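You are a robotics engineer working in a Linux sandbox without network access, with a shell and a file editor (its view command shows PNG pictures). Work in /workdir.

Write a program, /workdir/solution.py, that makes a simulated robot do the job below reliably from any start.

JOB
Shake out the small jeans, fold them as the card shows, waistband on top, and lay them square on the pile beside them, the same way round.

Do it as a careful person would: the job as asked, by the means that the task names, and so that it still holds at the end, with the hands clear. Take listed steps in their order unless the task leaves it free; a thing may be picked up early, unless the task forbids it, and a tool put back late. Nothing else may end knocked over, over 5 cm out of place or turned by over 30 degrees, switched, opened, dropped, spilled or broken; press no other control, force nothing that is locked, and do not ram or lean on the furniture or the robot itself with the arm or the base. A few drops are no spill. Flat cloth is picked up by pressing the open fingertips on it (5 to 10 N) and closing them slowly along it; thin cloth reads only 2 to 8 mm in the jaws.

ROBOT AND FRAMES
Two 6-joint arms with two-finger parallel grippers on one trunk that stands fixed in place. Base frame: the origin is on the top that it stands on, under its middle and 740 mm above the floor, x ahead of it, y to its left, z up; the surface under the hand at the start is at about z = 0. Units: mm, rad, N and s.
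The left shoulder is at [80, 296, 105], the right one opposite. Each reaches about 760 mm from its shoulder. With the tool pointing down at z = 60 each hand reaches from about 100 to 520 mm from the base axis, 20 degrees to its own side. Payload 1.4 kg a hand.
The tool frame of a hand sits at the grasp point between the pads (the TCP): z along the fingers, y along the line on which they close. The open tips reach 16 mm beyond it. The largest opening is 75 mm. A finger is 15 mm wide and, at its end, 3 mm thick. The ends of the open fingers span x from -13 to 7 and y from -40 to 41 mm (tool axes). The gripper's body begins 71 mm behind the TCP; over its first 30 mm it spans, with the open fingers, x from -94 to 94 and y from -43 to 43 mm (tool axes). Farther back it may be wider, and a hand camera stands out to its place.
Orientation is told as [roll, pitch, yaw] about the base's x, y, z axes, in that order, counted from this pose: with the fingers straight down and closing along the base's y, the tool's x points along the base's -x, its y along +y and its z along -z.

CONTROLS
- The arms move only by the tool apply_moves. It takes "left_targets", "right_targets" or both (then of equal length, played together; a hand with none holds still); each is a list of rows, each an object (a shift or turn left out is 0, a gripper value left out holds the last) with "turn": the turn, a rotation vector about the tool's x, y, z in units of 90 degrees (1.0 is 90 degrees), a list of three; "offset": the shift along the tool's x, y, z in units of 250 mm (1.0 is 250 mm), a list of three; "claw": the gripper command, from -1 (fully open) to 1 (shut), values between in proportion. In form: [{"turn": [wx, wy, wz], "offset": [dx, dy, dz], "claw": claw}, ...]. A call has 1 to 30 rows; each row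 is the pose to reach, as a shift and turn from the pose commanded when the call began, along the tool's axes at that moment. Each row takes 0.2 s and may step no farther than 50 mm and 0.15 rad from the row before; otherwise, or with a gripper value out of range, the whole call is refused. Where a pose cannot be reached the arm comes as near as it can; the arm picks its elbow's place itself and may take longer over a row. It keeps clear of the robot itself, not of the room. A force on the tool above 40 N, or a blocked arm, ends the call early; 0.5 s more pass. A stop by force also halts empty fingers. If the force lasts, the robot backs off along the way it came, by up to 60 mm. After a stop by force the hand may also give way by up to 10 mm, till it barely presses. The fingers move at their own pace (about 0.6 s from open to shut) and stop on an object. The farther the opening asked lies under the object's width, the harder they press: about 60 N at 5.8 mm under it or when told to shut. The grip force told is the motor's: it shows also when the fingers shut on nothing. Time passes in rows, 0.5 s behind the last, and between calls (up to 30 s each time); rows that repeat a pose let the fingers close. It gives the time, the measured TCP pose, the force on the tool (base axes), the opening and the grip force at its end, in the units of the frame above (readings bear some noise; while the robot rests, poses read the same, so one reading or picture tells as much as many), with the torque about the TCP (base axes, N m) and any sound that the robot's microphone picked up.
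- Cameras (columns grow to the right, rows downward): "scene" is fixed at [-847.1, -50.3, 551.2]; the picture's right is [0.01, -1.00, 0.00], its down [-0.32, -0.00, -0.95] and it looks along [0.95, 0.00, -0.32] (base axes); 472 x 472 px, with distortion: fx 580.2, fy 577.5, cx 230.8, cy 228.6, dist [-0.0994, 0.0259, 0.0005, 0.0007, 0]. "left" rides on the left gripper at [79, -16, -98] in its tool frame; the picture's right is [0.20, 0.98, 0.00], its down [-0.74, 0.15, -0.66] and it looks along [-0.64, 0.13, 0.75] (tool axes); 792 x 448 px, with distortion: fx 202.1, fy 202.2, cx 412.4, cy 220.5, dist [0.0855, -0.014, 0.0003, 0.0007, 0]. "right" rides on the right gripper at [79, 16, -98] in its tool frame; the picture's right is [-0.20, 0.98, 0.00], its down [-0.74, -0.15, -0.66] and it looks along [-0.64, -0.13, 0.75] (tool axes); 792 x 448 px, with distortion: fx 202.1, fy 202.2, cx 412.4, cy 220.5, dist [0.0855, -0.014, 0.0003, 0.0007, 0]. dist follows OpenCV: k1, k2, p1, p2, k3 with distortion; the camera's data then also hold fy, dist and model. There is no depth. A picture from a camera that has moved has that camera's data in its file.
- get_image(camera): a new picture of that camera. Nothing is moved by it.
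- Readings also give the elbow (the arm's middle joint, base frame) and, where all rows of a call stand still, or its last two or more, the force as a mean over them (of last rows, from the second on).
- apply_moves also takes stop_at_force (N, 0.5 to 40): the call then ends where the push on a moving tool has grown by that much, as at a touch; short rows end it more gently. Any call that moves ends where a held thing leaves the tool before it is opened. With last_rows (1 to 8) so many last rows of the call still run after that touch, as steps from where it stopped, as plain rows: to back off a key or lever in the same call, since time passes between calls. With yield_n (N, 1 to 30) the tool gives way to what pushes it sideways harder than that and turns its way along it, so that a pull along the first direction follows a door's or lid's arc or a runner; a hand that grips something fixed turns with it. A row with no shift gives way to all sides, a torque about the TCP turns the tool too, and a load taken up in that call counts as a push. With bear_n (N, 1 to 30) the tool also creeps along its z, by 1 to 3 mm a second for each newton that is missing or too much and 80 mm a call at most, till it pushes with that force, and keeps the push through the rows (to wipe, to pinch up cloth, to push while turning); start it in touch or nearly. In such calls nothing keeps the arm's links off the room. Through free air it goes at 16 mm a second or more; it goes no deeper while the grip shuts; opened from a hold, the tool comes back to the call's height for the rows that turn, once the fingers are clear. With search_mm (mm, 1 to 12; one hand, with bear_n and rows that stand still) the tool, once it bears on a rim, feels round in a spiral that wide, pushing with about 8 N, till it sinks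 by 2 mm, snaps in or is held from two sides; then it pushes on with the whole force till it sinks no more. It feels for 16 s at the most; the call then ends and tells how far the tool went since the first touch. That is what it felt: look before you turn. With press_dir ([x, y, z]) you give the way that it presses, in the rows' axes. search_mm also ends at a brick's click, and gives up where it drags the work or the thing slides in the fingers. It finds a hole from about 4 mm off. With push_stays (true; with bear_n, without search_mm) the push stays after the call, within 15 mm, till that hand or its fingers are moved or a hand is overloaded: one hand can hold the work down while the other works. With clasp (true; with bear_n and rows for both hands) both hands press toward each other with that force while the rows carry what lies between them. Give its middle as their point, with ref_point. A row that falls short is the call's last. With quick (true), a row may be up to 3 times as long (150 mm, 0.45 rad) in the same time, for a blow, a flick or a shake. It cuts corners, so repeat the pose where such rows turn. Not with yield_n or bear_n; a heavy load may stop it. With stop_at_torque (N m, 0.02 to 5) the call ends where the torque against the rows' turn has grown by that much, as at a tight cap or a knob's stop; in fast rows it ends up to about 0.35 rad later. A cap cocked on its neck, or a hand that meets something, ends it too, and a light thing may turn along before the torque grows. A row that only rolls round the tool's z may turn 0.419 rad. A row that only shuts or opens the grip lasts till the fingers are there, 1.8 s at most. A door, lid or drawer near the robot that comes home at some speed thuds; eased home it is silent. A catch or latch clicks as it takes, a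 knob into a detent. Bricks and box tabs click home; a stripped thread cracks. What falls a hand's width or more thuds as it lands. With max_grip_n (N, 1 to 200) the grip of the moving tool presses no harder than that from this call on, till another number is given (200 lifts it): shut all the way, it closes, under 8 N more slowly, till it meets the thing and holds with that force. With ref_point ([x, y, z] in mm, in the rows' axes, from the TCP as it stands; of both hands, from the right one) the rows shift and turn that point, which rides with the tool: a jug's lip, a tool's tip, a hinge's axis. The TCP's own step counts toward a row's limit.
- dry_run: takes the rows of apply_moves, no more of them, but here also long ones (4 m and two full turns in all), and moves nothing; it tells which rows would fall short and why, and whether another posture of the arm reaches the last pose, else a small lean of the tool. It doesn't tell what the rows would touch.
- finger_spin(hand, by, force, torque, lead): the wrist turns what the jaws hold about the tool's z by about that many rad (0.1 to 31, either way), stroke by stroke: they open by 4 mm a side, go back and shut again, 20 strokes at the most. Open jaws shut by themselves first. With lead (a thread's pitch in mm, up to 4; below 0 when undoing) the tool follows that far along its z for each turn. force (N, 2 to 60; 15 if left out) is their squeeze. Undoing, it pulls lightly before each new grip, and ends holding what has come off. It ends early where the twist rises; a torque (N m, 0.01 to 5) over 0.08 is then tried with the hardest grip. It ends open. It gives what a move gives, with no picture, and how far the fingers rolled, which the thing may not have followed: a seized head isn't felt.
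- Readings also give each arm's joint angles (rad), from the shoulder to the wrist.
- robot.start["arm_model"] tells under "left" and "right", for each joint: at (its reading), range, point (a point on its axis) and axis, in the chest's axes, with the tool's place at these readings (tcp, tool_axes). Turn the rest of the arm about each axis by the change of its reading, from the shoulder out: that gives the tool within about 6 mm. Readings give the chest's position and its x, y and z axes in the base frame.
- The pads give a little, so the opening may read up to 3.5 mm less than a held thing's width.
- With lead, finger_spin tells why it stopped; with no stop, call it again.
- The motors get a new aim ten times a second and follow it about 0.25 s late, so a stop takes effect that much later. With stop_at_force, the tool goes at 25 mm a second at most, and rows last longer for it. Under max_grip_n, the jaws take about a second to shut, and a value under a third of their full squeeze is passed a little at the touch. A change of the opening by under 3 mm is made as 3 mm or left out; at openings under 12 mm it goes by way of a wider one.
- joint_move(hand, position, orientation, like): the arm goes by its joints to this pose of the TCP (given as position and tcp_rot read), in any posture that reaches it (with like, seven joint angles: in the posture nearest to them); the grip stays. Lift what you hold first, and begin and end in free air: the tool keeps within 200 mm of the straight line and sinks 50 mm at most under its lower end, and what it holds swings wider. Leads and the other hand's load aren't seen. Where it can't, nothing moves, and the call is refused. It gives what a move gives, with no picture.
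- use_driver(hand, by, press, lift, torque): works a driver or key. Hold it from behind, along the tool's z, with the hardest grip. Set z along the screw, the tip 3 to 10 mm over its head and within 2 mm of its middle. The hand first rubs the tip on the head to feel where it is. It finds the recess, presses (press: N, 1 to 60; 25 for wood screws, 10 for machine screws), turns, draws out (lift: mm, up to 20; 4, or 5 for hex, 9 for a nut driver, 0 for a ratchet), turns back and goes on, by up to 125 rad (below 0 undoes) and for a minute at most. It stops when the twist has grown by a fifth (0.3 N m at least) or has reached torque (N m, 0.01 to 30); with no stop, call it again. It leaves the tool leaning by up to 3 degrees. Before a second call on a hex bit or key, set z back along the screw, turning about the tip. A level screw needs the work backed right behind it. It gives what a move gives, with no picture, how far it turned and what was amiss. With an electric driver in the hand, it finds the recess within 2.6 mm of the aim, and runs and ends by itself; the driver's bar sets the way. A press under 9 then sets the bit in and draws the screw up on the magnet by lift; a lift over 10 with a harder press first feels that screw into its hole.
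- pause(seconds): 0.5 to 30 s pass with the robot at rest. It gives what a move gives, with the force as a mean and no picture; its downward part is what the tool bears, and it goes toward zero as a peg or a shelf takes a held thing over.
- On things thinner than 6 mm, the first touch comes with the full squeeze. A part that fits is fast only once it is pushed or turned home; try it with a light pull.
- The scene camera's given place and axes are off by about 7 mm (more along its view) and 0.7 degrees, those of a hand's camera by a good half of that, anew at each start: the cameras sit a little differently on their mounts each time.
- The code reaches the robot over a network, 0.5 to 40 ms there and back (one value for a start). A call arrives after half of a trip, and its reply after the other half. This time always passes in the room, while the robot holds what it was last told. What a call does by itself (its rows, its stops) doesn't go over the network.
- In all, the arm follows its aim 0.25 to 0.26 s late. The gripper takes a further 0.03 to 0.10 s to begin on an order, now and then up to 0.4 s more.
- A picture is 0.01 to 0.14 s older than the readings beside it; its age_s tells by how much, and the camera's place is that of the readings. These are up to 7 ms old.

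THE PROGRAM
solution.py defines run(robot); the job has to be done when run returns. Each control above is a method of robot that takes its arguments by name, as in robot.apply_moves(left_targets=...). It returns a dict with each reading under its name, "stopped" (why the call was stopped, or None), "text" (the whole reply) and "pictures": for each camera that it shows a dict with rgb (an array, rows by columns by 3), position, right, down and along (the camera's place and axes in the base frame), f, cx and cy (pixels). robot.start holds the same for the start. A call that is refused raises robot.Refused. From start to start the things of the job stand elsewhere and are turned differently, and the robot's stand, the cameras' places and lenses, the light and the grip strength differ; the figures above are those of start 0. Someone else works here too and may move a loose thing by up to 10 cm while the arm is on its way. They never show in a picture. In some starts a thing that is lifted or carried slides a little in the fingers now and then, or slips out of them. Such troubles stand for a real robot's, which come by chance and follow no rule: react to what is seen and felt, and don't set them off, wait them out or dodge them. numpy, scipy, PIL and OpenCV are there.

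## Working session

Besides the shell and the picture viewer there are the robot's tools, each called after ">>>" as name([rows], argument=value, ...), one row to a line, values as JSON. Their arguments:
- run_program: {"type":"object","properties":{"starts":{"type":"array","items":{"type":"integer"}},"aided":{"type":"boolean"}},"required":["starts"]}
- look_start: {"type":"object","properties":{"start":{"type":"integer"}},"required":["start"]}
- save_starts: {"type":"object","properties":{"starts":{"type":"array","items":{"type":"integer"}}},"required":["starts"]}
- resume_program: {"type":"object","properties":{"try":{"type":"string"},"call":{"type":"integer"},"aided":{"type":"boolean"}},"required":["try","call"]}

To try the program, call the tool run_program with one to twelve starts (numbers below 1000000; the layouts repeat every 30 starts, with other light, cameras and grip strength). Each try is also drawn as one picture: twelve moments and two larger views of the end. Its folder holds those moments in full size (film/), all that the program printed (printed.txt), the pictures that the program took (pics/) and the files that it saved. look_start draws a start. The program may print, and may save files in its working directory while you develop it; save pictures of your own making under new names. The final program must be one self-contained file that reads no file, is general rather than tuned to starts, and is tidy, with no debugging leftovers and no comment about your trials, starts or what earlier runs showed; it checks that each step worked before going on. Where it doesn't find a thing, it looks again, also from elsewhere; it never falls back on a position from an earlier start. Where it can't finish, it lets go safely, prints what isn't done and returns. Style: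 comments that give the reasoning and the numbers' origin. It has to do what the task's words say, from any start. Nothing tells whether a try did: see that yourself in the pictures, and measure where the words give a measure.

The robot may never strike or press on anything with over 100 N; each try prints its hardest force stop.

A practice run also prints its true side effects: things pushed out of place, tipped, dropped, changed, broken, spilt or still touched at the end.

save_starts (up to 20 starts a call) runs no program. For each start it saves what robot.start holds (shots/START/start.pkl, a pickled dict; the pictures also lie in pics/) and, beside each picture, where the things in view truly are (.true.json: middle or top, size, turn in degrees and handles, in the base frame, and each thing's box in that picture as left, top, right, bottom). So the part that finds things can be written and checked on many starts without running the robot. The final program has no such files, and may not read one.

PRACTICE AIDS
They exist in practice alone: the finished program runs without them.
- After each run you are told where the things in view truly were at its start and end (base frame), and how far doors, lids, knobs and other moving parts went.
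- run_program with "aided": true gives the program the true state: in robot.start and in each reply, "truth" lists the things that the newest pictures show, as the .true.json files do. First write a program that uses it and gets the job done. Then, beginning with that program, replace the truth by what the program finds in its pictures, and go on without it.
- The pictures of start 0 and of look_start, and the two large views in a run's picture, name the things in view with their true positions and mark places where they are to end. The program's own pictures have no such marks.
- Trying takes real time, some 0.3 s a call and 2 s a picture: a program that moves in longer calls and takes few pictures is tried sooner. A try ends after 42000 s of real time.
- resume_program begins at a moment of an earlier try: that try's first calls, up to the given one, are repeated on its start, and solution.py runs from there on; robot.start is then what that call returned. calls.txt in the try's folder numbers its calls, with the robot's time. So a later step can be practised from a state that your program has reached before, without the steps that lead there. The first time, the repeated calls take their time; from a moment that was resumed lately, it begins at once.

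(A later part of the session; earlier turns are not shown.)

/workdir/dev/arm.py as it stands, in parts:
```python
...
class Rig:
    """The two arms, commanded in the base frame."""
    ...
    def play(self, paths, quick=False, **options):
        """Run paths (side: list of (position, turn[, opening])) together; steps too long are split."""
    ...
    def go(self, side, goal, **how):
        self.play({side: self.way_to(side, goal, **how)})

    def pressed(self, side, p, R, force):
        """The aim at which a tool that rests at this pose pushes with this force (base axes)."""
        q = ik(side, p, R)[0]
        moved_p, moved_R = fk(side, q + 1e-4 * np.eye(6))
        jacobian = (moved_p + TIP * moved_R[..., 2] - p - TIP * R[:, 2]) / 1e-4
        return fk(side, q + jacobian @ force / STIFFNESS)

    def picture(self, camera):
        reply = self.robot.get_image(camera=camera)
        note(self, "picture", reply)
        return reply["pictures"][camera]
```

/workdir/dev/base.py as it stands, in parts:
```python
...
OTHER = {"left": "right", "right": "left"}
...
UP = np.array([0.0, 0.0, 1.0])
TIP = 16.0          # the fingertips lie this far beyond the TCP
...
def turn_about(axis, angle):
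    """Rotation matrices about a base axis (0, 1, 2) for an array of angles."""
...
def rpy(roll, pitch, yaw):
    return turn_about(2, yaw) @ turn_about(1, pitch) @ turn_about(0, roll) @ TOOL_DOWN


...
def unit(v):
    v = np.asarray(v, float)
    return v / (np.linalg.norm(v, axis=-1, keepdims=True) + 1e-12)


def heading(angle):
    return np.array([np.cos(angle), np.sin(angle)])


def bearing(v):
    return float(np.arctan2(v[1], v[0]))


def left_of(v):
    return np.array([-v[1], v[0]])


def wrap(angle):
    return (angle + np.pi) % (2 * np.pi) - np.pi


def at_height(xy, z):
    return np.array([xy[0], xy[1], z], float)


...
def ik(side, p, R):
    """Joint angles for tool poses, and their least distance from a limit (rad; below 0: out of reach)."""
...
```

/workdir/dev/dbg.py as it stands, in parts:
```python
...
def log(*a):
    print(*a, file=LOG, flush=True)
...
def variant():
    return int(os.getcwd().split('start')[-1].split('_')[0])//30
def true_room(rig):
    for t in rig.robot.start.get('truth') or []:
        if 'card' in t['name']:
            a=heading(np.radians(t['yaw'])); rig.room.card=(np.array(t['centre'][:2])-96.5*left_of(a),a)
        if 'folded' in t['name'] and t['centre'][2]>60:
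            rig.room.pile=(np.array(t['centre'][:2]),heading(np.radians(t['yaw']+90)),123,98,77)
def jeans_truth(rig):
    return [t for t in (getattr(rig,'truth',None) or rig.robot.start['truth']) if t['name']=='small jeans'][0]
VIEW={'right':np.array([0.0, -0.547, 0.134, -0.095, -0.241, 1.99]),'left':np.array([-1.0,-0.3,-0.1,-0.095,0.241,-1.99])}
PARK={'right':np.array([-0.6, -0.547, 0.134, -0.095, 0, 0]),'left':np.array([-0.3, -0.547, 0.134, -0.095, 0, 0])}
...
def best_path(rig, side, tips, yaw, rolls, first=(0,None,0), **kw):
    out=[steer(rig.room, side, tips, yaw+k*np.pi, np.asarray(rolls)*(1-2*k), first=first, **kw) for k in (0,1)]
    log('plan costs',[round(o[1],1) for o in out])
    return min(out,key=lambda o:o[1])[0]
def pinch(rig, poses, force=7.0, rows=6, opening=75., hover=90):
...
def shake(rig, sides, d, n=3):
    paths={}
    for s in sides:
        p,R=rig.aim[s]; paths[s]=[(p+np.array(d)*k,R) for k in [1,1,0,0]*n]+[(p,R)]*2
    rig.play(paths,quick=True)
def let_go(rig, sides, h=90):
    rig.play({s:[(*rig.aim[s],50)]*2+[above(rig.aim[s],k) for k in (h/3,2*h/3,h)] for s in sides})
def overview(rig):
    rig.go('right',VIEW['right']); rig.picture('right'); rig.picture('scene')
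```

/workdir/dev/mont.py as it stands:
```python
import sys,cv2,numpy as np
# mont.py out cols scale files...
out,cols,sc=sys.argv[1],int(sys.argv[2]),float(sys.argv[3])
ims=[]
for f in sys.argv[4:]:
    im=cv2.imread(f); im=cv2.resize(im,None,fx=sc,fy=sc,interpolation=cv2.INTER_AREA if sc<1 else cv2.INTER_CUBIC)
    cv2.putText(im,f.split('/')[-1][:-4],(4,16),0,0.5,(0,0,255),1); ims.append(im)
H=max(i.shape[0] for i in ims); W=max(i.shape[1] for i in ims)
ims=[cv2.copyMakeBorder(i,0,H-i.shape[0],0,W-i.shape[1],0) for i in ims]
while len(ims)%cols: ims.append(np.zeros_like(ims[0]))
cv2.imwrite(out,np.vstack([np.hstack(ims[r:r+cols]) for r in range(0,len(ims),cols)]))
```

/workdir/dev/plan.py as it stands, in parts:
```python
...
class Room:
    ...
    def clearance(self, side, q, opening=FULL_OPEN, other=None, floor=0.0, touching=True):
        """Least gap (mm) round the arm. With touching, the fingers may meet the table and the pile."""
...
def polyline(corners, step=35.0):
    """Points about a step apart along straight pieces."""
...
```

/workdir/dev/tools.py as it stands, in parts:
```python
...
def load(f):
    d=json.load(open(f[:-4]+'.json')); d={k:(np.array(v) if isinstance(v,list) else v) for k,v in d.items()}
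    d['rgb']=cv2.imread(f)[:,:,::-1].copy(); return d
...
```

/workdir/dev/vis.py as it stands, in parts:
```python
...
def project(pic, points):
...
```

View /workdir/start0/pics/000_scene.png

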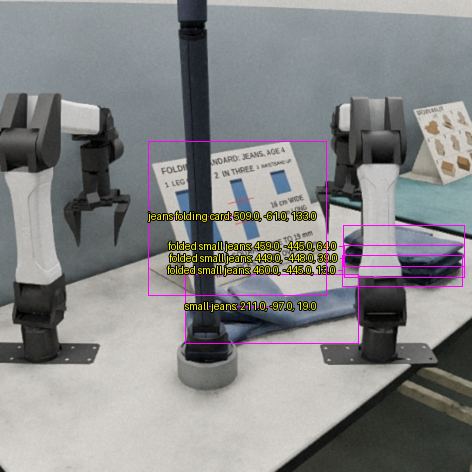

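View /workdir/runs/007_start287/film.png

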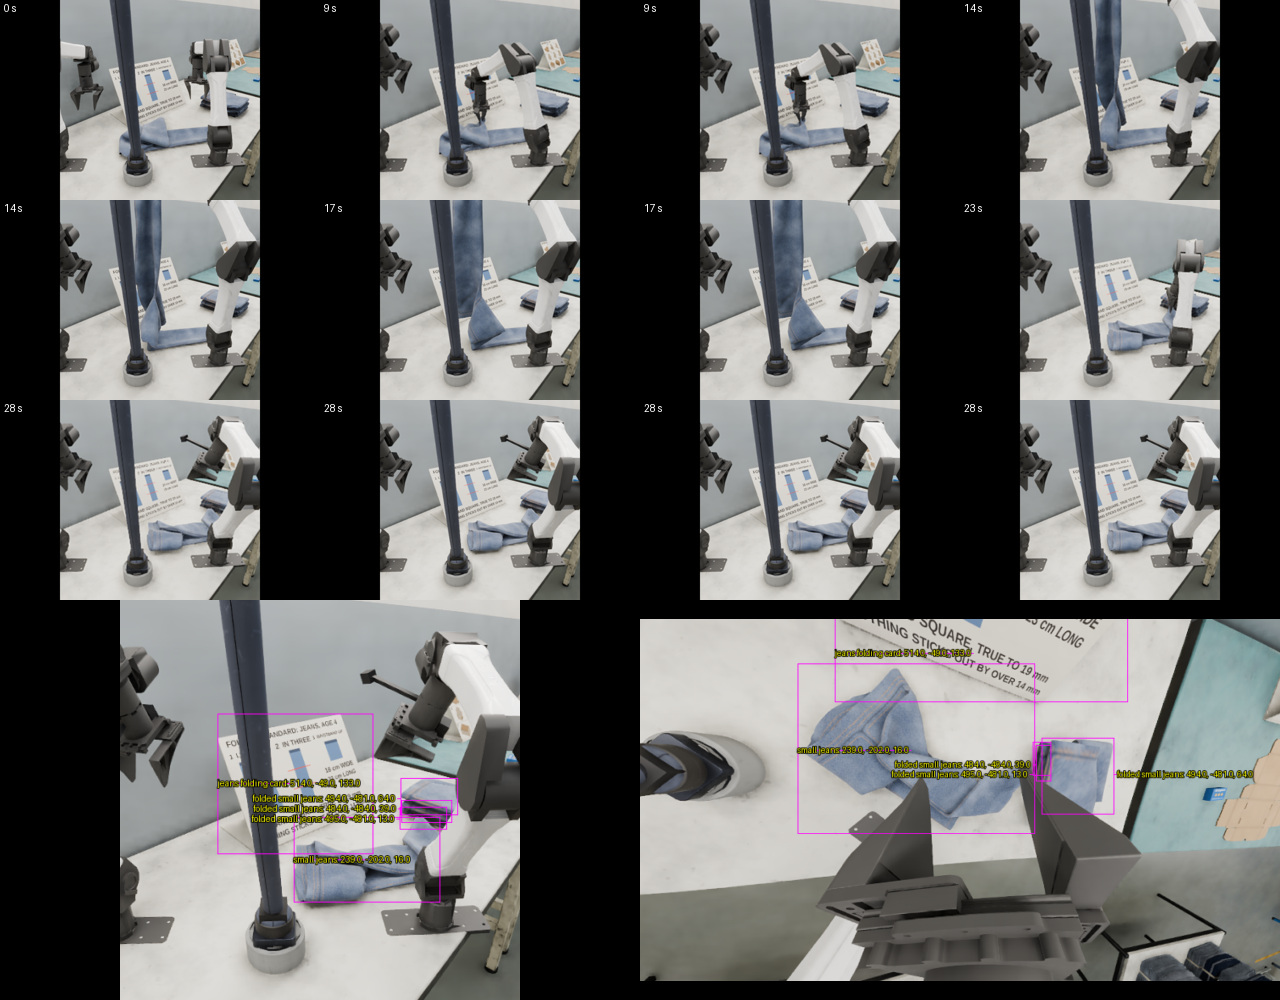

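View /workdir/runs/007_start287/pics/015_right.png

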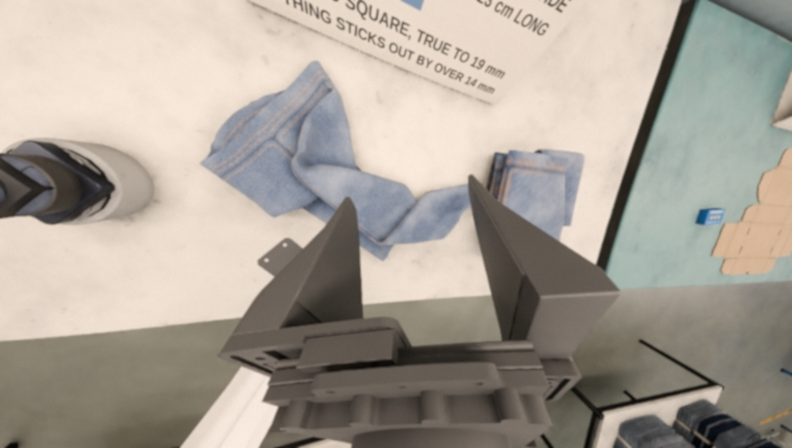

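```bash
cd /workdir && ls runs/00[3-6]*/pics/*.png | tr '\n' ' ' | sed 's/runs\///g; s/\/pics//g' | fold -w 200; ls tmp | head -50; cat shots/17/pics/000_scene.true.json | head -c 2500
```

```text
003_start0/000_left.png 003_start0/000_right.png 003_start0/000_scene.png 003_start0/002_right.png 004_start0/000_left.png 004_start0/000_right.png 004_start0/000_scene.png 004_start0/002_right.png 00
4_start0/005_right.png 004_start0/007_right.png 004_start0/009_right.png 004_start0/012_right.png 004_start0/014_right.png 004_start0/017_right.png 004_start0/019_right.png 004_start0/021_left.png 004
_start0/024_left.png 004_start0/026_left.png 005_start17/000_left.png 005_start17/000_right.png 005_start17/000_scene.png 005_start17/005_right.png 005_start17/008_right.png 005_start17/009_scene.png 
005_start17/012_right.png 005_start17/013_scene.png 005_start17/015_right.png 005_start17/016_scene.png 005_start17/017_left.png 005_start17/019_scene.png 005_start17/020_left.png 005_start17/022_scen
e.png 005_start17/023_left.png 005_start17/025_scene.png 005_start17/026_left.png 005_start17/027_right.png 006_start12/000_left.png 006_start12/000_right.png 006_start12/000_scene.png 006_start12/005
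_right.png 006_start12/007_right.png 006_start12/012_left.png 006_start12/016_left.png 006_start12/017_right.png 006_start16/000_left.png 006_start16/000_right.png 006_start16/000_scene.png 006_start1
6/005_right.png 006_start16/007_right.png 006_start16/012_left.png 006_start16/016_left.png 006_start16/017_right.png 006_start18/000_left.png 006_start18/000_right.png 006_start18/000_scene.png 006_s
tart18/005_right.png 006_start18/007_right.png 006_start18/012_left.png 006_start18/016_left.png 006_start18/017_right.png 006_start8/000_left.png 006_start8/000_right.png 006_start8/000_scene.png 006
_start8/005_right.png 006_start8/007_right.png 006_start8/012_left.png 006_start8/016_left.png 006_start8/017_right.png a.png
b.png
fake_start107
fake_start137
fake_start167
fake_start17
fake_start197
fake_start227
fake_start257
fake_start287
fake_start317
fake_start347
fake_start47
fake_start77
m0.png
m1.png
m2.png
{"time_s": 0.0, "things": [{"name": "small jeans", "centre": [213.0, -70.0, 19.0], "corners": [[79.0, 53.0, 20.0], [182.0, -359.0, 10.0], [284.0, -338.0, 9.0], [286.0, 36.0, 30.0]], "top_z": 74.0, "own_corners": [[182.0, -359.0, 10.0], [305.0, -108.0, 5.0], [293.0, -111.0, 8.0], [209.0, -27.0, 2.0]], "lies_open": 0.39, "neck": [294.0, -16.0, 3.0], "box": [162, 223, 293, 366]}, {"name": "folded small jeans", "centre": [494.0, -481.0, 64.0], "size": [186.0, 241.0, 26.0], "yaw": -45.0, "tilt": 0, "foot_top_z": [52.0, 77.0], "box": [285, 340, 481, 478]}, {"name": "folded small jeans", "centre": [484.0, -484.0, 39.0], "size": [186.0, 241.0, 26.0], "yaw": -44.0, "tilt": 0, "foot_top_z": [24.0, 53.0], "box": [280, 427, 475, 478]}, {"name": "folded small jeans", "centre": [495.0, -481.0, 13.0], "size": [186.0, 241.0, 26.0], "yaw": -46.0, "tilt": 0, "foot_top_z": [-1.0, 27.0],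 "box": [284, 445, 477, 478]}, {"name": "jeans folding card", "centre": [514.0, -49.0, 133.0], "size": [420.0, 193.0, 265.0], "yaw": -52.0, "tilt": 0, "foot_top_z": [0.0, 265.0], "box": [261, 146, 481, 349]}]}
```

```bash
cd /workdir && python3 dev/mont.py tmp/a.png 2 0.8 runs/004_start0/pics/0{07,09,12,14,17,19}_right.png
```

```text
(no output)
```

View /workdir/tmp/a.png

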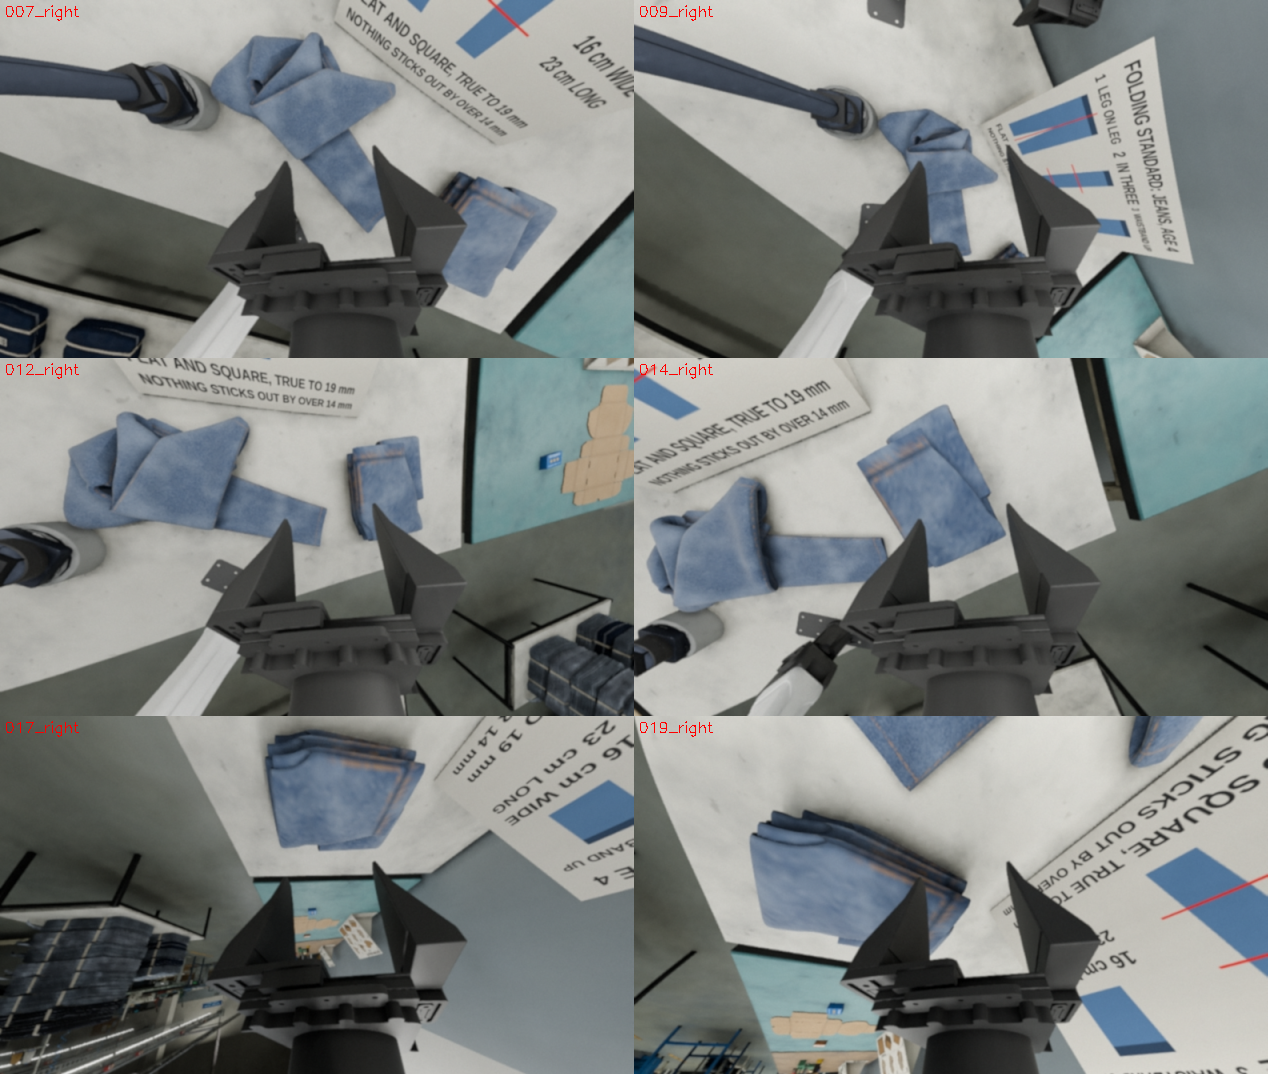

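```bash
cd /workdir && cat > tmp/t.py <<'E'
exec(open('/workdir/dev/tools.py').read())
def uvplan(pic,z,c,half=(150,160),s=2.0):
    U,V=np.meshgrid(np.arange(-half[0],half[0],1/s),np.arange(half[1],-half[1],-1/s))
    P=np.stack([c[0]+(U+V)/2**.5,c[1]+(V-U)/2**.5,np.full_like(U,z)],-1)
    uv=project(pic,P).astype(np.float32)
    im=cv2.remap(pic['rgb'][:,:,::-1],uv[...,0],uv[...,1],cv2.INTER_CUBIC)
    for g in range(-150,151,50):
        cv2.line(im,(int((g+half[0])*s),0),(int((g+half[0])*s),12),(0,0,255)); cv2.line(im,(0,int((half[1]-g)*s)),(12,int((half[1]-g)*s)),(0,0,255))
    return im
a=uvplan(load('runs/004_start0/pics/014_right.png'),72,(459,-445))
import json
T=[t for t in json.load(open('shots/0/pics/000_scene.true.json'))['things'] if 'card' in t['name']][0]
pic=load('runs/004_start0/pics/009_right.png')
al=heading(np.radians(T['yaw'])); n=left_of(al); foot=np.array(T['centre'][:2])-96.5*n
A,H=np.meshgrid(np.arange(-215,215,1/1.6),np.arange(400,0,-1/1.6))
L=np.radians(22.5)
P=np.concatenate([foot+A[...,None]*al+(H*np.sin(L))[...,None]*n,(H*np.cos(L))[...,None]],-1)
uv=project(pic,P).astype(np.float32); b=cv2.remap(pic['rgb'][:,:,::-1],uv[...,0],uv[...,1],cv2.INTER_CUBIC)
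cv2.imwrite('tmp/a.png',np.hstack([a,b]))
E
python3 tmp/t.py
```

```text
(no output)
```

View /workdir/tmp/a.png

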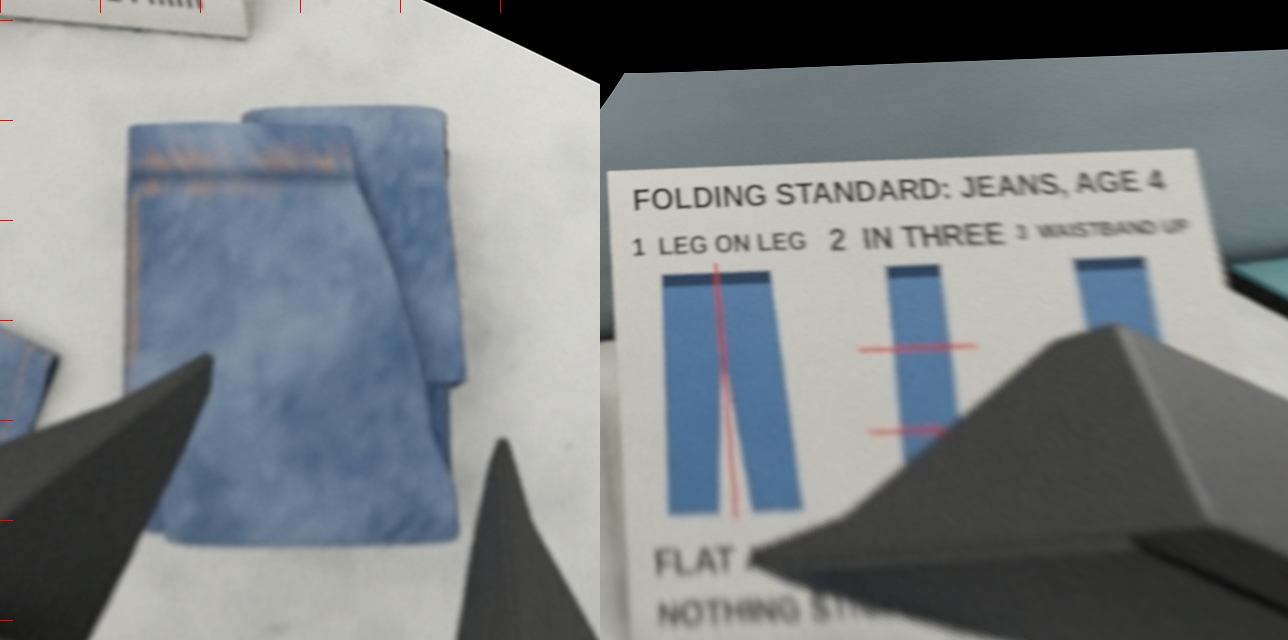

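```bash
cd /workdir
cat >> dev/dbg.py <<'E'
def heap_frame(rig):
    """maps layout-17 heap coordinates to this start's"""
    t=[t for t in rig.robot.start['truth'] if t['name']=='small jeans'][0]
    a0,b0=np.array([182.,-359]),np.array([294.,-16]); a,b=np.array(t['own_corners'][0][:2]),np.array(t['neck'][:2])
    th=bearing(b-a)-bearing(b0-a0); Rz=turn_about(2,th)[:2,:2]
    return (lambda p: at_height(b+Rz@(np.array(p[:2])-b0),p[2])), th
def scoop_pose(low, az, tilt, flip, opening=75.):
    R=rpy(-tilt,0,az+np.pi/2) if flip else rpy(tilt,0,az-np.pi/2)
    up=R[:,1]*(-1 if flip else 1)
    return np.asarray(low,float)-TIP*R[:,2]+(opening/2+2)*up, R
def best_flip(rig, side, f):
    sc=[]
    for flip in (0,1):
        q,m=ik(side,*f(flip)); sc.append(min(m*100,rig.room.clearance(side,q)))
    log('flip scores',np.round(sc,1)); return int(np.argmax(sc))
def scoop(rig, side, edge, az, tilt, depth, z=0., force=4., opening=75., back=25):
    d=at_height(heading(az),0); e=at_height(edge,z)
    flip=best_flip(rig,side,lambda f:scoop_pose(e,az,tilt,f,opening))
    P=lambda s,w=opening,h=0: scoop_pose(e+d*s+h*UP,az,tilt,flip,w)
    rig.go(side,ik(side,*P(-back,h=80))[0],opening=opening,floor=60)
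    pr=lambda pose: rig.pressed(side,*pose,-force*UP)
    rig.play({side:[P(-back,h=40),P(-back,h=10),pr(P(-back))]+[pr(P(s)) for s in np.arange(-back,depth+1,10.)]})
    rig.picture(side); rig.picture('scene')
    rig.play({side:[(*pr(P(depth,w)),w) for w in np.linspace(opening,0,5)[1:]]+[pr(P(depth,0))]*2})
E
cat > dev/e5.py <<'E'

def stage1(rig):
    H,th=heap_frame(rig)
    g=H([315,-100,12]); top=H([220,-60,640]); end=np.array([370,-360,30.])
    up=polyline([g,g+[0,0,70],top]); down=polyline([top,end])[1:]
    path=best_path(rig,'right',np.vstack([up,down]),th,0.0,weights=(0.3,1,2))
    pinch(rig,{'right':path[0]})
    rig.play({'right':path[:len(up)]}); shake(rig,['right'],[0,0,-70])
    rig.play({'right':path[len(up):]})
    let_go(rig,['right']); overview(rig)
def run(robot):
    rig = Rig(robot); true_room(rig); V=variant()
    rig.go('left', PARK['left']); D=np.radians; side='right'
    H,th=heap_frame(rig)
    if V>=9:
        if V==9:
            m,al=rig.room.pile[:2]; scoop(rig,side,m+93*left_of(al),D(-45),D(62),60,z=52,force=1)
        if V==10:
            scoop(rig,side,H([195,-290,0]),D(12)+th+D(40),D(45),40)
        if V==11:
            scoop(rig,side,H([170,-130,0]),D(50)+th,D(60),70)
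        p,R=rig.aim[side]; rig.play({side:[(p+h*UP,R) for h in (20,50,90)]}); rig.picture(side); rig.picture('scene'); rig.picture('left')
        rig.play({side:[(p+h*UP,R) for h in (50,20,5)]}); let_go(rig,[side]); overview(rig)
        return
    stage1(rig)
    t=jeans_truth(rig); c1,c2=[np.array(c) for c in t['own_corners'][2:]]
    m=(c1+c2)[:2]/2; w=unit((c2-c1)[:2]); n=left_of(w)
    if n@(np.array(t['centre'][:2])-m)<0: n=-n
    log('waist',c1,c2,np.linalg.norm(c1-c2))
    kind,to=V%3,V//3
    g=at_height(m+n*[24,40,16][kind],8)
    LEFT,RIGHT=np.array([95,125.]),np.array([375,-375.]); lane=unit(RIGHT-LEFT)
    if to==1: top=at_height([170,10],660); end=at_height(RIGHT,25); trail=-lane
    else: top=at_height([320,-330],660); end=at_height(LEFT,25); trail=lane
    up=polyline([g,g+[0,0,80],at_height((g[:2]+top[:2])/2,480),top],45); down=polyline([top,end],45)[1:]
    a0=bearing(n); a1=a0+wrap(bearing(trail)-a0)
    az=np.r_[np.linspace(a0,a1,len(up)),np.full(len(down),a1)]
    if kind==2: path=best_path(rig,side,np.vstack([up,down]),az,0.0,weights=(2,0.3,4))
    else: path=best_path(rig,side,np.vstack([up,down]),az-np.pi/2,0.3,weights=(0.3,2,4))
    pinch(rig,{side:path[0]})
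    rig.play({side:path[:len(up)]}); rig.picture('scene')
    if to<2: shake(rig,[side],[0,0,-70]); rig.picture('scene')
    rig.picture('left')
    rig.play({side:path[len(up):]})
    let_go(rig,[side]); overview(rig)
E
dev/mk.sh base.py plan.py arm.py vis.py dbg.py e5.py; for s in 0 31 62 94 125 156 187 218 249 287 317 347; do python3 dev/fake.py $s 2>&1 | tail -1; echo $s $(grep -h "plan costs\|flip\|reach" tmp/fake_start$s/log.txt | cut -c1-60 | tr '\n' ' '); done
```

```text
0 plan costs [30.5, 1631.4] plan costs [115.6, 107.6]
31 plan costs [20.9, 58.1] plan costs [519.3, 537.8] 14 move t 41.6 wall 1 | l tip [222, 250, 238] F [0.2, 0.1, - 17 move t 46.8 wall 1 | l tip [222, 250, 238] F [0.2, 0.1, -
62 plan costs [19.4, 42.4] plan costs [1780.6, 88.5] 13 move t 37.7 wall 1 | l tip [222, 250, 238] F [0.1, 0.2, 1 15 move t 41.0 wall 1 | l tip [222, 250, 238] F [0.1, 0.2, 1
94 plan costs [26.2, 508.1] plan costs [54.9, 110.6]
125 plan costs [31.7, 2469.5] plan costs [58.8, 102.7] 14 move t 46.6 wall 1 | l tip [222, 250, 238] F [0.0, 0.3, 0
156 plan costs [43.2, 4092.9] plan costs [1236.7, 58.9] 13 move t 40.3 wall 1 | l tip [222, 250, 238] F [0.4, -0.6, 15 move t 43.6 wall 1 | l tip [222, 250, 238] F [0.4, -0.6,
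187 plan costs [20.5, 180.1] plan costs [118.0, 274.5] 14 move t 41.4 wall 1 | l tip [222, 250, 238] F [-0.3, -0.3,
218 plan costs [32.0, 2298.0] plan costs [274.0, 106.7]
249 plan costs [22.8, 1081.2] plan costs [1933.0, 80.2] 13 move t 36.1 wall 1 | l tip [222, 250, 238] F [-0.2, 0.2,
287 flip scores [18.1 48.2]
317 flip scores [-14.9 -83.7]
347 flip scores [-12.2 -5.7] 2 move t 6.4 wall 0 | l tip [222, 250, 238] F [0.4, 0.0, 0.3 3 move t 9.5 wall 0 | l tip [222, 250, 238] F [0.4, 0.0, 0.3 6 move t 11.2 wall 0 | l tip [222, 250, 238] F [0.4, 0.0, 0. 7 move t 12.3 wall 0 | l tip [222, 250, 238] F [0.4, 0.0, 0. 11 move t 13.4 wall 0 | l tip [222, 250, 238] F [0.4, 0.0, 0 12 move t 14.9 wall 0 | l tip [222, 250, 238] F [0.4, 0.0, 0
```

```bash
cd /workdir && python3 - <<'E'
s=open('dev/e5.py').read()
s=s.replace("scoop(rig,side,H([195,-290,0]),D(12)+th+D(40),D(45),40)","side='left'; scoop(rig,side,H([230,30,0]),D(-75)+th,D(45),60)")
s=s.replace("scoop(rig,side,H([170,-130,0]),D(50)+th,D(60),70)","side='left'; scoop(rig,side,H([230,30,0]),D(-75)+th,D(62),80)")
s=s.replace("let_go(rig,[side]); overview(rig)\n        return","let_go(rig,[side]); rig.go('left',PARK['left']); overview(rig)\n        return")
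s=s.replace("rig.picture('scene'); rig.picture('left')\n","rig.picture('scene'); rig.picture(OTHER[side])\n")
s=s.replace("    if V>=9:\n","    if V>=9:\n        rig.go('right',VIEW['right'])\n")
open('dev/e5.py','w').write(s)
E
dev/mk.sh base.py plan.py arm.py vis.py dbg.py e5.py; for s in 287 317 347; do python3 dev/fake.py $s 2>&1 | tail -1; echo $s $(grep -h "plan costs\|flip\|reach" tmp/fake_start$s/log.txt | cut -c1-60 | tr '\n' ' '); done
```

```text
287 flip scores [18.1 48.2]
317 flip scores [26.8 28.8]
347 flip scores [5.8 8.7]
```

>>> run_program(starts=[0,31,62,94,125,156,187,218,249,287,317,347], aided=true)

```text
start 0: the program ran to its end; ended at 63 s after 22 calls; force stops 0; side effects: kid jeans is still touched; picture: runs/008_start0/film.png
truly, at the start (base frame, mm): small jeans middle [211.0, -97.0, 19.0], its own corners (two of the hem, then the upper outer ends) [[241.0, -387.0, 9.0], [308.0, -116.0, 5.0], [297.0, -121.0, 8.0], [198.0, -57.0, 2.0]], the middle of its top edge [279.0, -27.0, 3.0], 39% lying open; folded small jeans middle [459.0, -445.0, 64.0], turned -45.0 degrees; folded small jeans middle [449.0, -448.0, 39.0], turned -44.0 degrees; folded small jeans middle [460.0, -445.0, 13.0], turned -46.0 degrees; jeans folding card middle [509.0, -61.0, 133.0], turned -51.0 degrees
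truly, at the end (base frame, mm): small jeans middle [153.0, -12.0, 19.0], its own corners (two of the hem, then the upper outer ends) [[149.0, -42.0, 1.0], [325.0, -255.0, 19.0], [199.0, 118.0, 16.0], [10.0, 90.0, 21.0]], the middle of its top edge [106.0, 146.0, 32.0], 35% lying open; jeans folding card middle [509.0, -61.0, 133.0], turned -51.0 degrees; folded small jeans middle [460.0, -447.0, 64.0], turned -45.0 degrees; folded small jeans middle [449.0, -449.0, 39.0], turned -44.0 degrees; folded small jeans middle [460.0, -445.0, 13.0], turned -46.0 degrees

start 31: the program ran to its end; ended at 58 s after 25 calls; force stops 0; side effects: none; picture: runs/008_start31/film.png
truly, at the start (base frame, mm): small jeans middle [201.0, -115.0, 19.0], its own corners (two of the hem, then the upper outer ends) [[120.0, -395.0, 10.0], [284.0, -168.0, 5.0], [272.0, -169.0, 8.0], [204.0, -72.0, 2.0]], the middle of its top edge [290.0, -75.0, 3.0], 39% lying open; folded small jeans middle [494.0, -481.0, 64.0], turned -45.0 degrees; folded small jeans middle [484.0, -484.0, 39.0], turned -44.0 degrees; folded small jeans middle [495.0, -481.0, 13.0], turned -46.0 degrees; jeans folding card middle [471.0, 2.0, 133.0], turned -45.0 degrees
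truly, at the end (base frame, mm): small jeans middle [323.0, -195.0, 21.0], its own corners (two of the hem, then the upper outer ends) [[367.0, -259.0, 1.0], [322.0, -292.0, 1.0], [408.0, -71.0, 54.0], [351.0, -122.0, 20.0]], the middle of its top edge [366.0, -93.0, 4.0], 26% lying open; jeans folding card middle [461.0, -8.0, 133.0], turned -42.0 degrees

start 62: the program ran to its end; ended at 72 s after 24 calls; force stops 0; side effects: none; picture: runs/008_start62/film.png
truly, at the start (base frame, mm): small jeans middle [198.0, -84.0, 19.0], its own corners (two of the hem, then the upper outer ends) [[123.0, -365.0, 10.0], [282.0, -135.0, 5.0], [270.0, -137.0, 8.0], [200.0, -41.0, 2.0]], the middle of its top edge [286.0, -42.0, 3.0], 39% lying open; folded small jeans middle [494.0, -481.0, 64.0], turned -45.0 degrees; folded small jeans middle [484.0, -484.0, 39.0], turned -44.0 degrees; folded small jeans middle [495.0, -481.0, 13.0], turned -46.0 degrees; jeans folding card middle [465.0, 30.0, 133.0], turned -46.0 degrees
truly, at the end (base frame, mm): small jeans middle [136.0, -22.0, 17.0], its own corners (two of the hem, then the upper outer ends) [[154.0, -32.0, 4.0], [213.0, -326.0, 5.0], [189.0, 164.0, 15.0], [74.0, 98.0, 10.0]], the middle of its top edge [93.0, 154.0, 37.0], 42% lying open; jeans folding card middle [465.0, 30.0, 133.0], turned -46.0 degrees; folded small jeans middle [494.0, -481.0, 64.0], turned -45.0 degrees; folded small jeans middle [484.0, -484.0, 39.0], turned -44.0 degrees

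start 94: the program ran to its end; ended at 66 s after 24 calls; force stops 0; side effects: none; picture: runs/008_start94/film.png
truly, at the start (base frame, mm): small jeans middle [185.0, -111.0, 19.0], its own corners (two of the hem, then the upper outer ends) [[148.0, -400.0, 10.0], [275.0, -151.0, 5.0], [263.0, -154.0, 8.0], [182.0, -68.0, 2.0]], the middle of its top edge [267.0, -58.0, 3.0], 39% lying open; folded small jeans middle [494.0, -481.0, 64.0], turned -45.0 degrees; folded small jeans middle [484.0, -484.0, 39.0], turned -44.0 degrees; folded small jeans middle [495.0, -481.0, 13.0], turned -46.0 degrees; jeans folding card middle [473.0, 5.0, 133.0], turned -41.0 degrees
truly, at the end (base frame, mm): small jeans middle [566.0, -437.0, 44.0], its own corners (two of the hem, then the upper outer ends) [[571.0, -405.0, 81.0], [352.0, -210.0, 2.0], [645.0, -616.0, 12.0], [698.0, -488.0, 29.0]], the middle of its top edge [678.0, -541.0, 19.0], 38% lying open; folded small jeans middle [494.0, -481.0, 64.0], turned -45.0 degrees; jeans folding card middle [466.0, 0.0, 133.0], turned -39.0 degrees; folded small jeans middle [484.0, -484.0, 39.0], turned -44.0 degrees; folded small jeans middle [495.0, -481.0, 13.0], turned -46.0 degrees

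start 125: the program ran to its end; ended at 68 s after 23 calls; force stops 0; side effects: none; picture: runs/008_start125/film.png
truly, at the start (base frame, mm): small jeans middle [214.0, -103.0, 19.0], its own corners (two of the hem, then the upper outer ends) [[251.0, -392.0, 10.0], [312.0, -119.0, 5.0], [301.0, -125.0, 8.0], [200.0, -63.0, 2.0]], the middle of its top edge [280.0, -31.0, 3.0], 39% lying open; folded small jeans middle [494.0, -481.0, 64.0], turned -45.0 degrees; folded small jeans middle [484.0, -484.0, 39.0], turned -44.0 degrees; folded small jeans middle [495.0, -481.0, 13.0], turned -46.0 degrees; jeans folding card middle [491.0, -3.0, 133.0], turned -49.0 degrees
truly, at the end (base frame, mm): small jeans middle [288.0, -236.0, 17.0], its own corners (two of the hem, then the upper outer ends) [[193.0, -1.0, 11.0], [200.0, -163.0, 2.0], [302.0, -390.0, 6.0], [412.0, -300.0, 3.0]], the middle of its top edge [335.0, -299.0, 18.0], 44% lying open; jeans folding card middle [491.0, -3.0, 133.0], turned -49.0 degrees; folded small jeans middle [494.0, -481.0, 64.0], turned -45.0 degrees; folded small jeans middle [484.0, -484.0, 39.0], turned -44.0 degrees; folded small jeans middle [495.0, -481.0, 13.0], turned -46.0 degrees

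start 156: the program ran to its end; ended at 64 s after 22 calls; force stops 0; side effects: none; picture: runs/008_start156/film.png
truly, at the start (base frame, mm): small jeans middle [215.0, -147.0, 19.0], its own corners (two of the hem, then the upper outer ends) [[260.0, -434.0, 10.0], [313.0, -160.0, 5.0], [302.0, -166.0, 8.0], [200.0, -107.0, 2.0]], the middle of its top edge [279.0, -73.0, 3.0], 39% lying open; folded small jeans middle [494.0, -481.0, 64.0], turned -45.0 degrees; folded small jeans middle [484.0, -484.0, 39.0], turned -44.0 degrees; folded small jeans middle [495.0, -481.0, 13.0], turned -46.0 degrees; jeans folding card middle [449.0, 6.0, 133.0], turned -49.0 degrees
truly, at the end (base frame, mm): small jeans middle [334.0, -304.0, 22.0], its own corners (two of the hem, then the upper outer ends) [[325.0, -148.0, 22.0], [247.0, -158.0, 1.0], [358.0, -411.0, 7.0], [405.0, -355.0, 2.0]], the middle of its top edge [407.0, -396.0, 49.0], 27% lying open; jeans folding card middle [428.0, -8.0, 133.0], turned -42.0 degrees; folded small jeans middle [494.0, -481.0, 64.0], turned -45.0 degrees; folded small jeans middle [484.0, -484.0, 39.0], turned -44.0 degrees; folded small jeans middle [495.0, -481.0, 13.0], turned -46.0 degrees

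start 187: the program ran to its end; ended at 74 s after 23 calls; force stops 0; side effects: kid jeans is still touched; picture: runs/008_start187/film.png
truly, at the start (base frame, mm): small jeans middle [212.0, -90.0, 19.0], its own corners (two of the hem, then the upper outer ends) [[151.0, -375.0, 10.0], [299.0, -137.0, 5.0], [287.0, -139.0, 8.0], [212.0, -47.0, 2.0]], the middle of its top edge [298.0, -44.0, 3.0], 39% lying open; folded small jeans middle [494.0, -481.0, 64.0], turned -45.0 degrees; jeans folding card middle [551.0, -126.0, 133.0], turned -46.0 degrees; folded small jeans middle [484.0, -484.0, 39.0], turned -44.0 degrees; folded small jeans middle [495.0, -481.0, 13.0], turned -46.0 degrees
truly, at the end (base frame, mm): small jeans middle [153.0, -13.0, 19.0], its own corners (two of the hem, then the upper outer ends) [[164.0, -24.0, 5.0], [245.0, -311.0, 2.0], [207.0, 64.0, 59.0], [9.0, 73.0, 54.0]], the middle of its top edge [111.0, 122.0, 52.0], 37% lying open; jeans folding card middle [551.0, -126.0, 133.0], turned -46.0 degrees; folded small jeans middle [494.0, -481.0, 64.0], turned -45.0 degrees; folded small jeans middle [484.0, -484.0, 39.0], turned -44.0 degrees; folded small jeans middle [495.0, -481.0, 13.0], turned -46.0 degrees

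start 218: the program ran to its end; ended at 56 s after 20 calls; force stops 0; side effects: kid jeans is still touched; picture: runs/008_start218/film.png
truly, at the start (base frame, mm): small jeans middle [217.0, -124.0, 19.0], its own corners (two of the hem, then the upper outer ends) [[230.0, -415.0, 10.0], [313.0, -148.0, 5.0], [301.0, -153.0, 8.0], [206.0, -82.0, 2.0]], the middle of its top edge [288.0, -58.0, 3.0], 39% lying open; folded small jeans middle [529.0, -516.0, 64.0], turned -45.0 degrees; folded small jeans middle [520.0, -519.0, 39.0], turned -44.0 degrees; jeans folding card middle [588.0, -82.0, 133.0], turned -44.0 degrees; folded small jeans middle [531.0, -516.0, 13.0], turned -46.0 degrees
truly, at the end (base frame, mm): small jeans middle [149.0, 33.0, 20.0], its own corners (two of the hem, then the upper outer ends) [[243.0, -130.0, 10.0], [146.0, -99.0, 5.0], [139.0, 175.0, 8.0], [30.0, 86.0, 2.0]], the middle of its top edge [92.0, 133.0, 3.0], 32% lying open; jeans folding card middle [588.0, -82.0, 133.0], turned -44.0 degrees; folded small jeans middle [529.0, -516.0, 64.0], turned -45.0 degrees; folded small jeans middle [520.0, -519.0, 39.0], turned -44.0 degrees

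start 249: the program ran to its end; ended at 61 s after 21 calls; force stops 0; side effects: kid jeans is still touched; picture: runs/008_start249/film.png
truly, at the start (base frame, mm): small jeans middle [249.0, -150.0, 19.0], its own corners (two of the hem, then the upper outer ends) [[153.0, -425.0, 10.0], [329.0, -208.0, 5.0], [317.0, -208.0, 8.0], [255.0, -108.0, 2.0]], the middle of its top edge [340.0, -115.0, 3.0], 39% lying open; folded small jeans middle [494.0, -481.0, 64.0], turned -45.0 degrees; folded small jeans middle [484.0, -484.0, 39.0], turned -44.0 degrees; folded small jeans middle [495.0, -481.0, 13.0], turned -46.0 degrees; jeans folding card middle [442.0, 65.0, 133.0], turned -44.0 degrees
truly, at the end (base frame, mm): small jeans middle [139.0, -46.0, 17.0], its own corners (two of the hem, then the upper outer ends) [[145.0, -139.0, 8.0], [221.0, -317.0, 3.0], [187.0, 152.0, 14.0], [11.0, 94.0, 8.0]], the middle of its top edge [96.0, 150.0, 27.0], 42% lying open; jeans folding card middle [442.0, 65.0, 133.0], turned -44.0 degrees; folded small jeans middle [494.0, -481.0, 64.0], turned -45.0 degrees; folded small jeans middle [484.0, -484.0, 39.0], turned -44.0 degrees

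start 287: the program crashed; ended at 15 s after 7 calls; force stops 0; side effects: none; picture: runs/008_start287/film.png
truly, at the start (base frame, mm): small jeans middle [213.0, -70.0, 19.0], its own corners (two of the hem, then the upper outer ends) [[182.0, -359.0, 10.0], [305.0, -108.0, 5.0], [293.0, -111.0, 8.0], [209.0, -27.0, 2.0]], the middle of its top edge [294.0, -16.0, 3.0], 39% lying open; folded small jeans middle [494.0, -481.0, 64.0], turned -45.0 degrees; folded small jeans middle [484.0, -484.0, 39.0], turned -44.0 degrees; folded small jeans middle [495.0, -481.0, 13.0], turned -46.0 degrees; jeans folding card middle [514.0, -49.0, 133.0], turned -52.0 degrees
truly, at the end (base frame, mm): small jeans middle [213.0, -70.0, 19.0], its own corners (two of the hem, then the upper outer ends) [[182.0, -359.0, 10.0], [305.0, -108.0, 5.0], [293.0, -111.0, 8.0], [209.0, -27.0, 2.0]], the middle of its top edge [294.0, -16.0, 3.0], 39% lying open; folded small jeans middle [516.0, -516.0, 39.0], turned -45.0 degrees; folded small jeans middle [531.0, -530.0, 65.0], turned -48.0 degrees; folded small jeans middle [527.0, -513.0, 13.0], turned -48.0 degrees; jeans folding card middle [514.0, -49.0, 133.0], turned -52.0 degrees
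Traceback (most recent call last):
  File "solution.py", line 509, in run
    m,al=rig.room.pile[:2]; scoop(rig,side,m+93*left_of(al),D(-45),D(62),60,z=52,force=1)
                            ~~~~~^^^^^^^^^^^^^^^^^^^^^^^^^^^^^^^^^^^^^^^^^^^^^^^^^^^^^^^^
  File "solution.py", line 491, in scoop
    rig.play({side:[(*pr(P(depth,w)),w) for w in np.linspace(opening,0,5)[1:]]+[pr(P(depth,0))]*2})
    ~~~~~~~~^^^^^^^^^^^^^^^^^^^^^^^^^^^^^^^^^^^^^^^^^^^^^^^^^^^^^^^^^^^^^^^^^^^^^^^^^^^^^^^^^^^^^^^
  File "solution.py", line 357, in play
    raise Trouble(self.last["stopped"])
<run_path>.Trouble: stopped in row 6 (right hand): the held thing left the tool; the commanded pose is now the measured one

start 317: the program ran to its end; ended at 19 s after 17 calls; force stops 0; side effects: none; picture: runs/008_start317/film.png
truly, at the start (base frame, mm): small jeans middle [213.0, -70.0, 19.0], its own corners (two of the hem, then the upper outer ends) [[182.0, -359.0, 10.0], [305.0, -108.0, 5.0], [293.0, -111.0, 8.0], [209.0, -27.0, 2.0]], the middle of its top edge [294.0, -16.0, 3.0], 39% lying open; folded small jeans middle [494.0, -481.0, 64.0], turned -45.0 degrees; folded small jeans middle [484.0, -484.0, 39.0], turned -44.0 degrees; folded small jeans middle [495.0, -481.0, 13.0], turned -46.0 degrees; jeans folding card middle [514.0, -49.0, 133.0], turned -52.0 degrees
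truly, at the end (base frame, mm): small jeans middle [214.0, -119.0, 17.0], its own corners (two of the hem, then the upper outer ends) [[153.0, -404.0, 9.0], [296.0, -174.0, 4.0], [284.0, -172.0, 8.0], [215.0, -80.0, 2.0]], the middle of its top edge [301.0, -79.0, 2.0], 39% lying open; jeans folding card middle [514.0, -49.0, 133.0], turned -52.0 degrees; folded small jeans middle [494.0, -481.0, 64.0], turned -45.0 degrees; folded small jeans middle [484.0, -484.0, 39.0], turned -44.0 degrees; folded small jeans middle [495.0, -481.0, 13.0], turned -46.0 degrees

start 347: the program ran to its end; ended at 20 s after 17 calls; force stops 0; side effects: none; picture: runs/008_start347/film.png
truly, at the start (base frame, mm): small jeans middle [213.0, -70.0, 19.0], its own corners (two of the hem, then the upper outer ends) [[182.0, -359.0, 10.0], [305.0, -108.0, 5.0], [293.0, -111.0, 8.0], [209.0, -27.0, 2.0]], the middle of its top edge [294.0, -16.0, 3.0], 39% lying open; folded small jeans middle [494.0, -481.0, 64.0], turned -45.0 degrees; folded small jeans middle [484.0, -484.0, 39.0], turned -44.0 degrees; folded small jeans middle [495.0, -481.0, 13.0], turned -46.0 degrees; jeans folding card middle [514.0, -49.0, 133.0], turned -52.0 degrees
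truly, at the end (base frame, mm): small jeans middle [215.0, -149.0, 18.0], its own corners (two of the hem, then the upper outer ends) [[141.0, -432.0, 9.0], [300.0, -200.0, 4.0], [287.0, -199.0, 7.0], [220.0, -108.0, 2.0]], the middle of its top edge [306.0, -108.0, 3.0], 40% lying open; jeans folding card middle [533.0, -75.0, 133.0], turned -48.0 degrees; folded small jeans middle [494.0, -481.0, 64.0], turned -45.0 degrees; folded small jeans middle [484.0, -484.0, 39.0], turned -44.0 degrees; folded small jeans middle [495.0, -481.0, 13.0], turned -46.0 degrees
```

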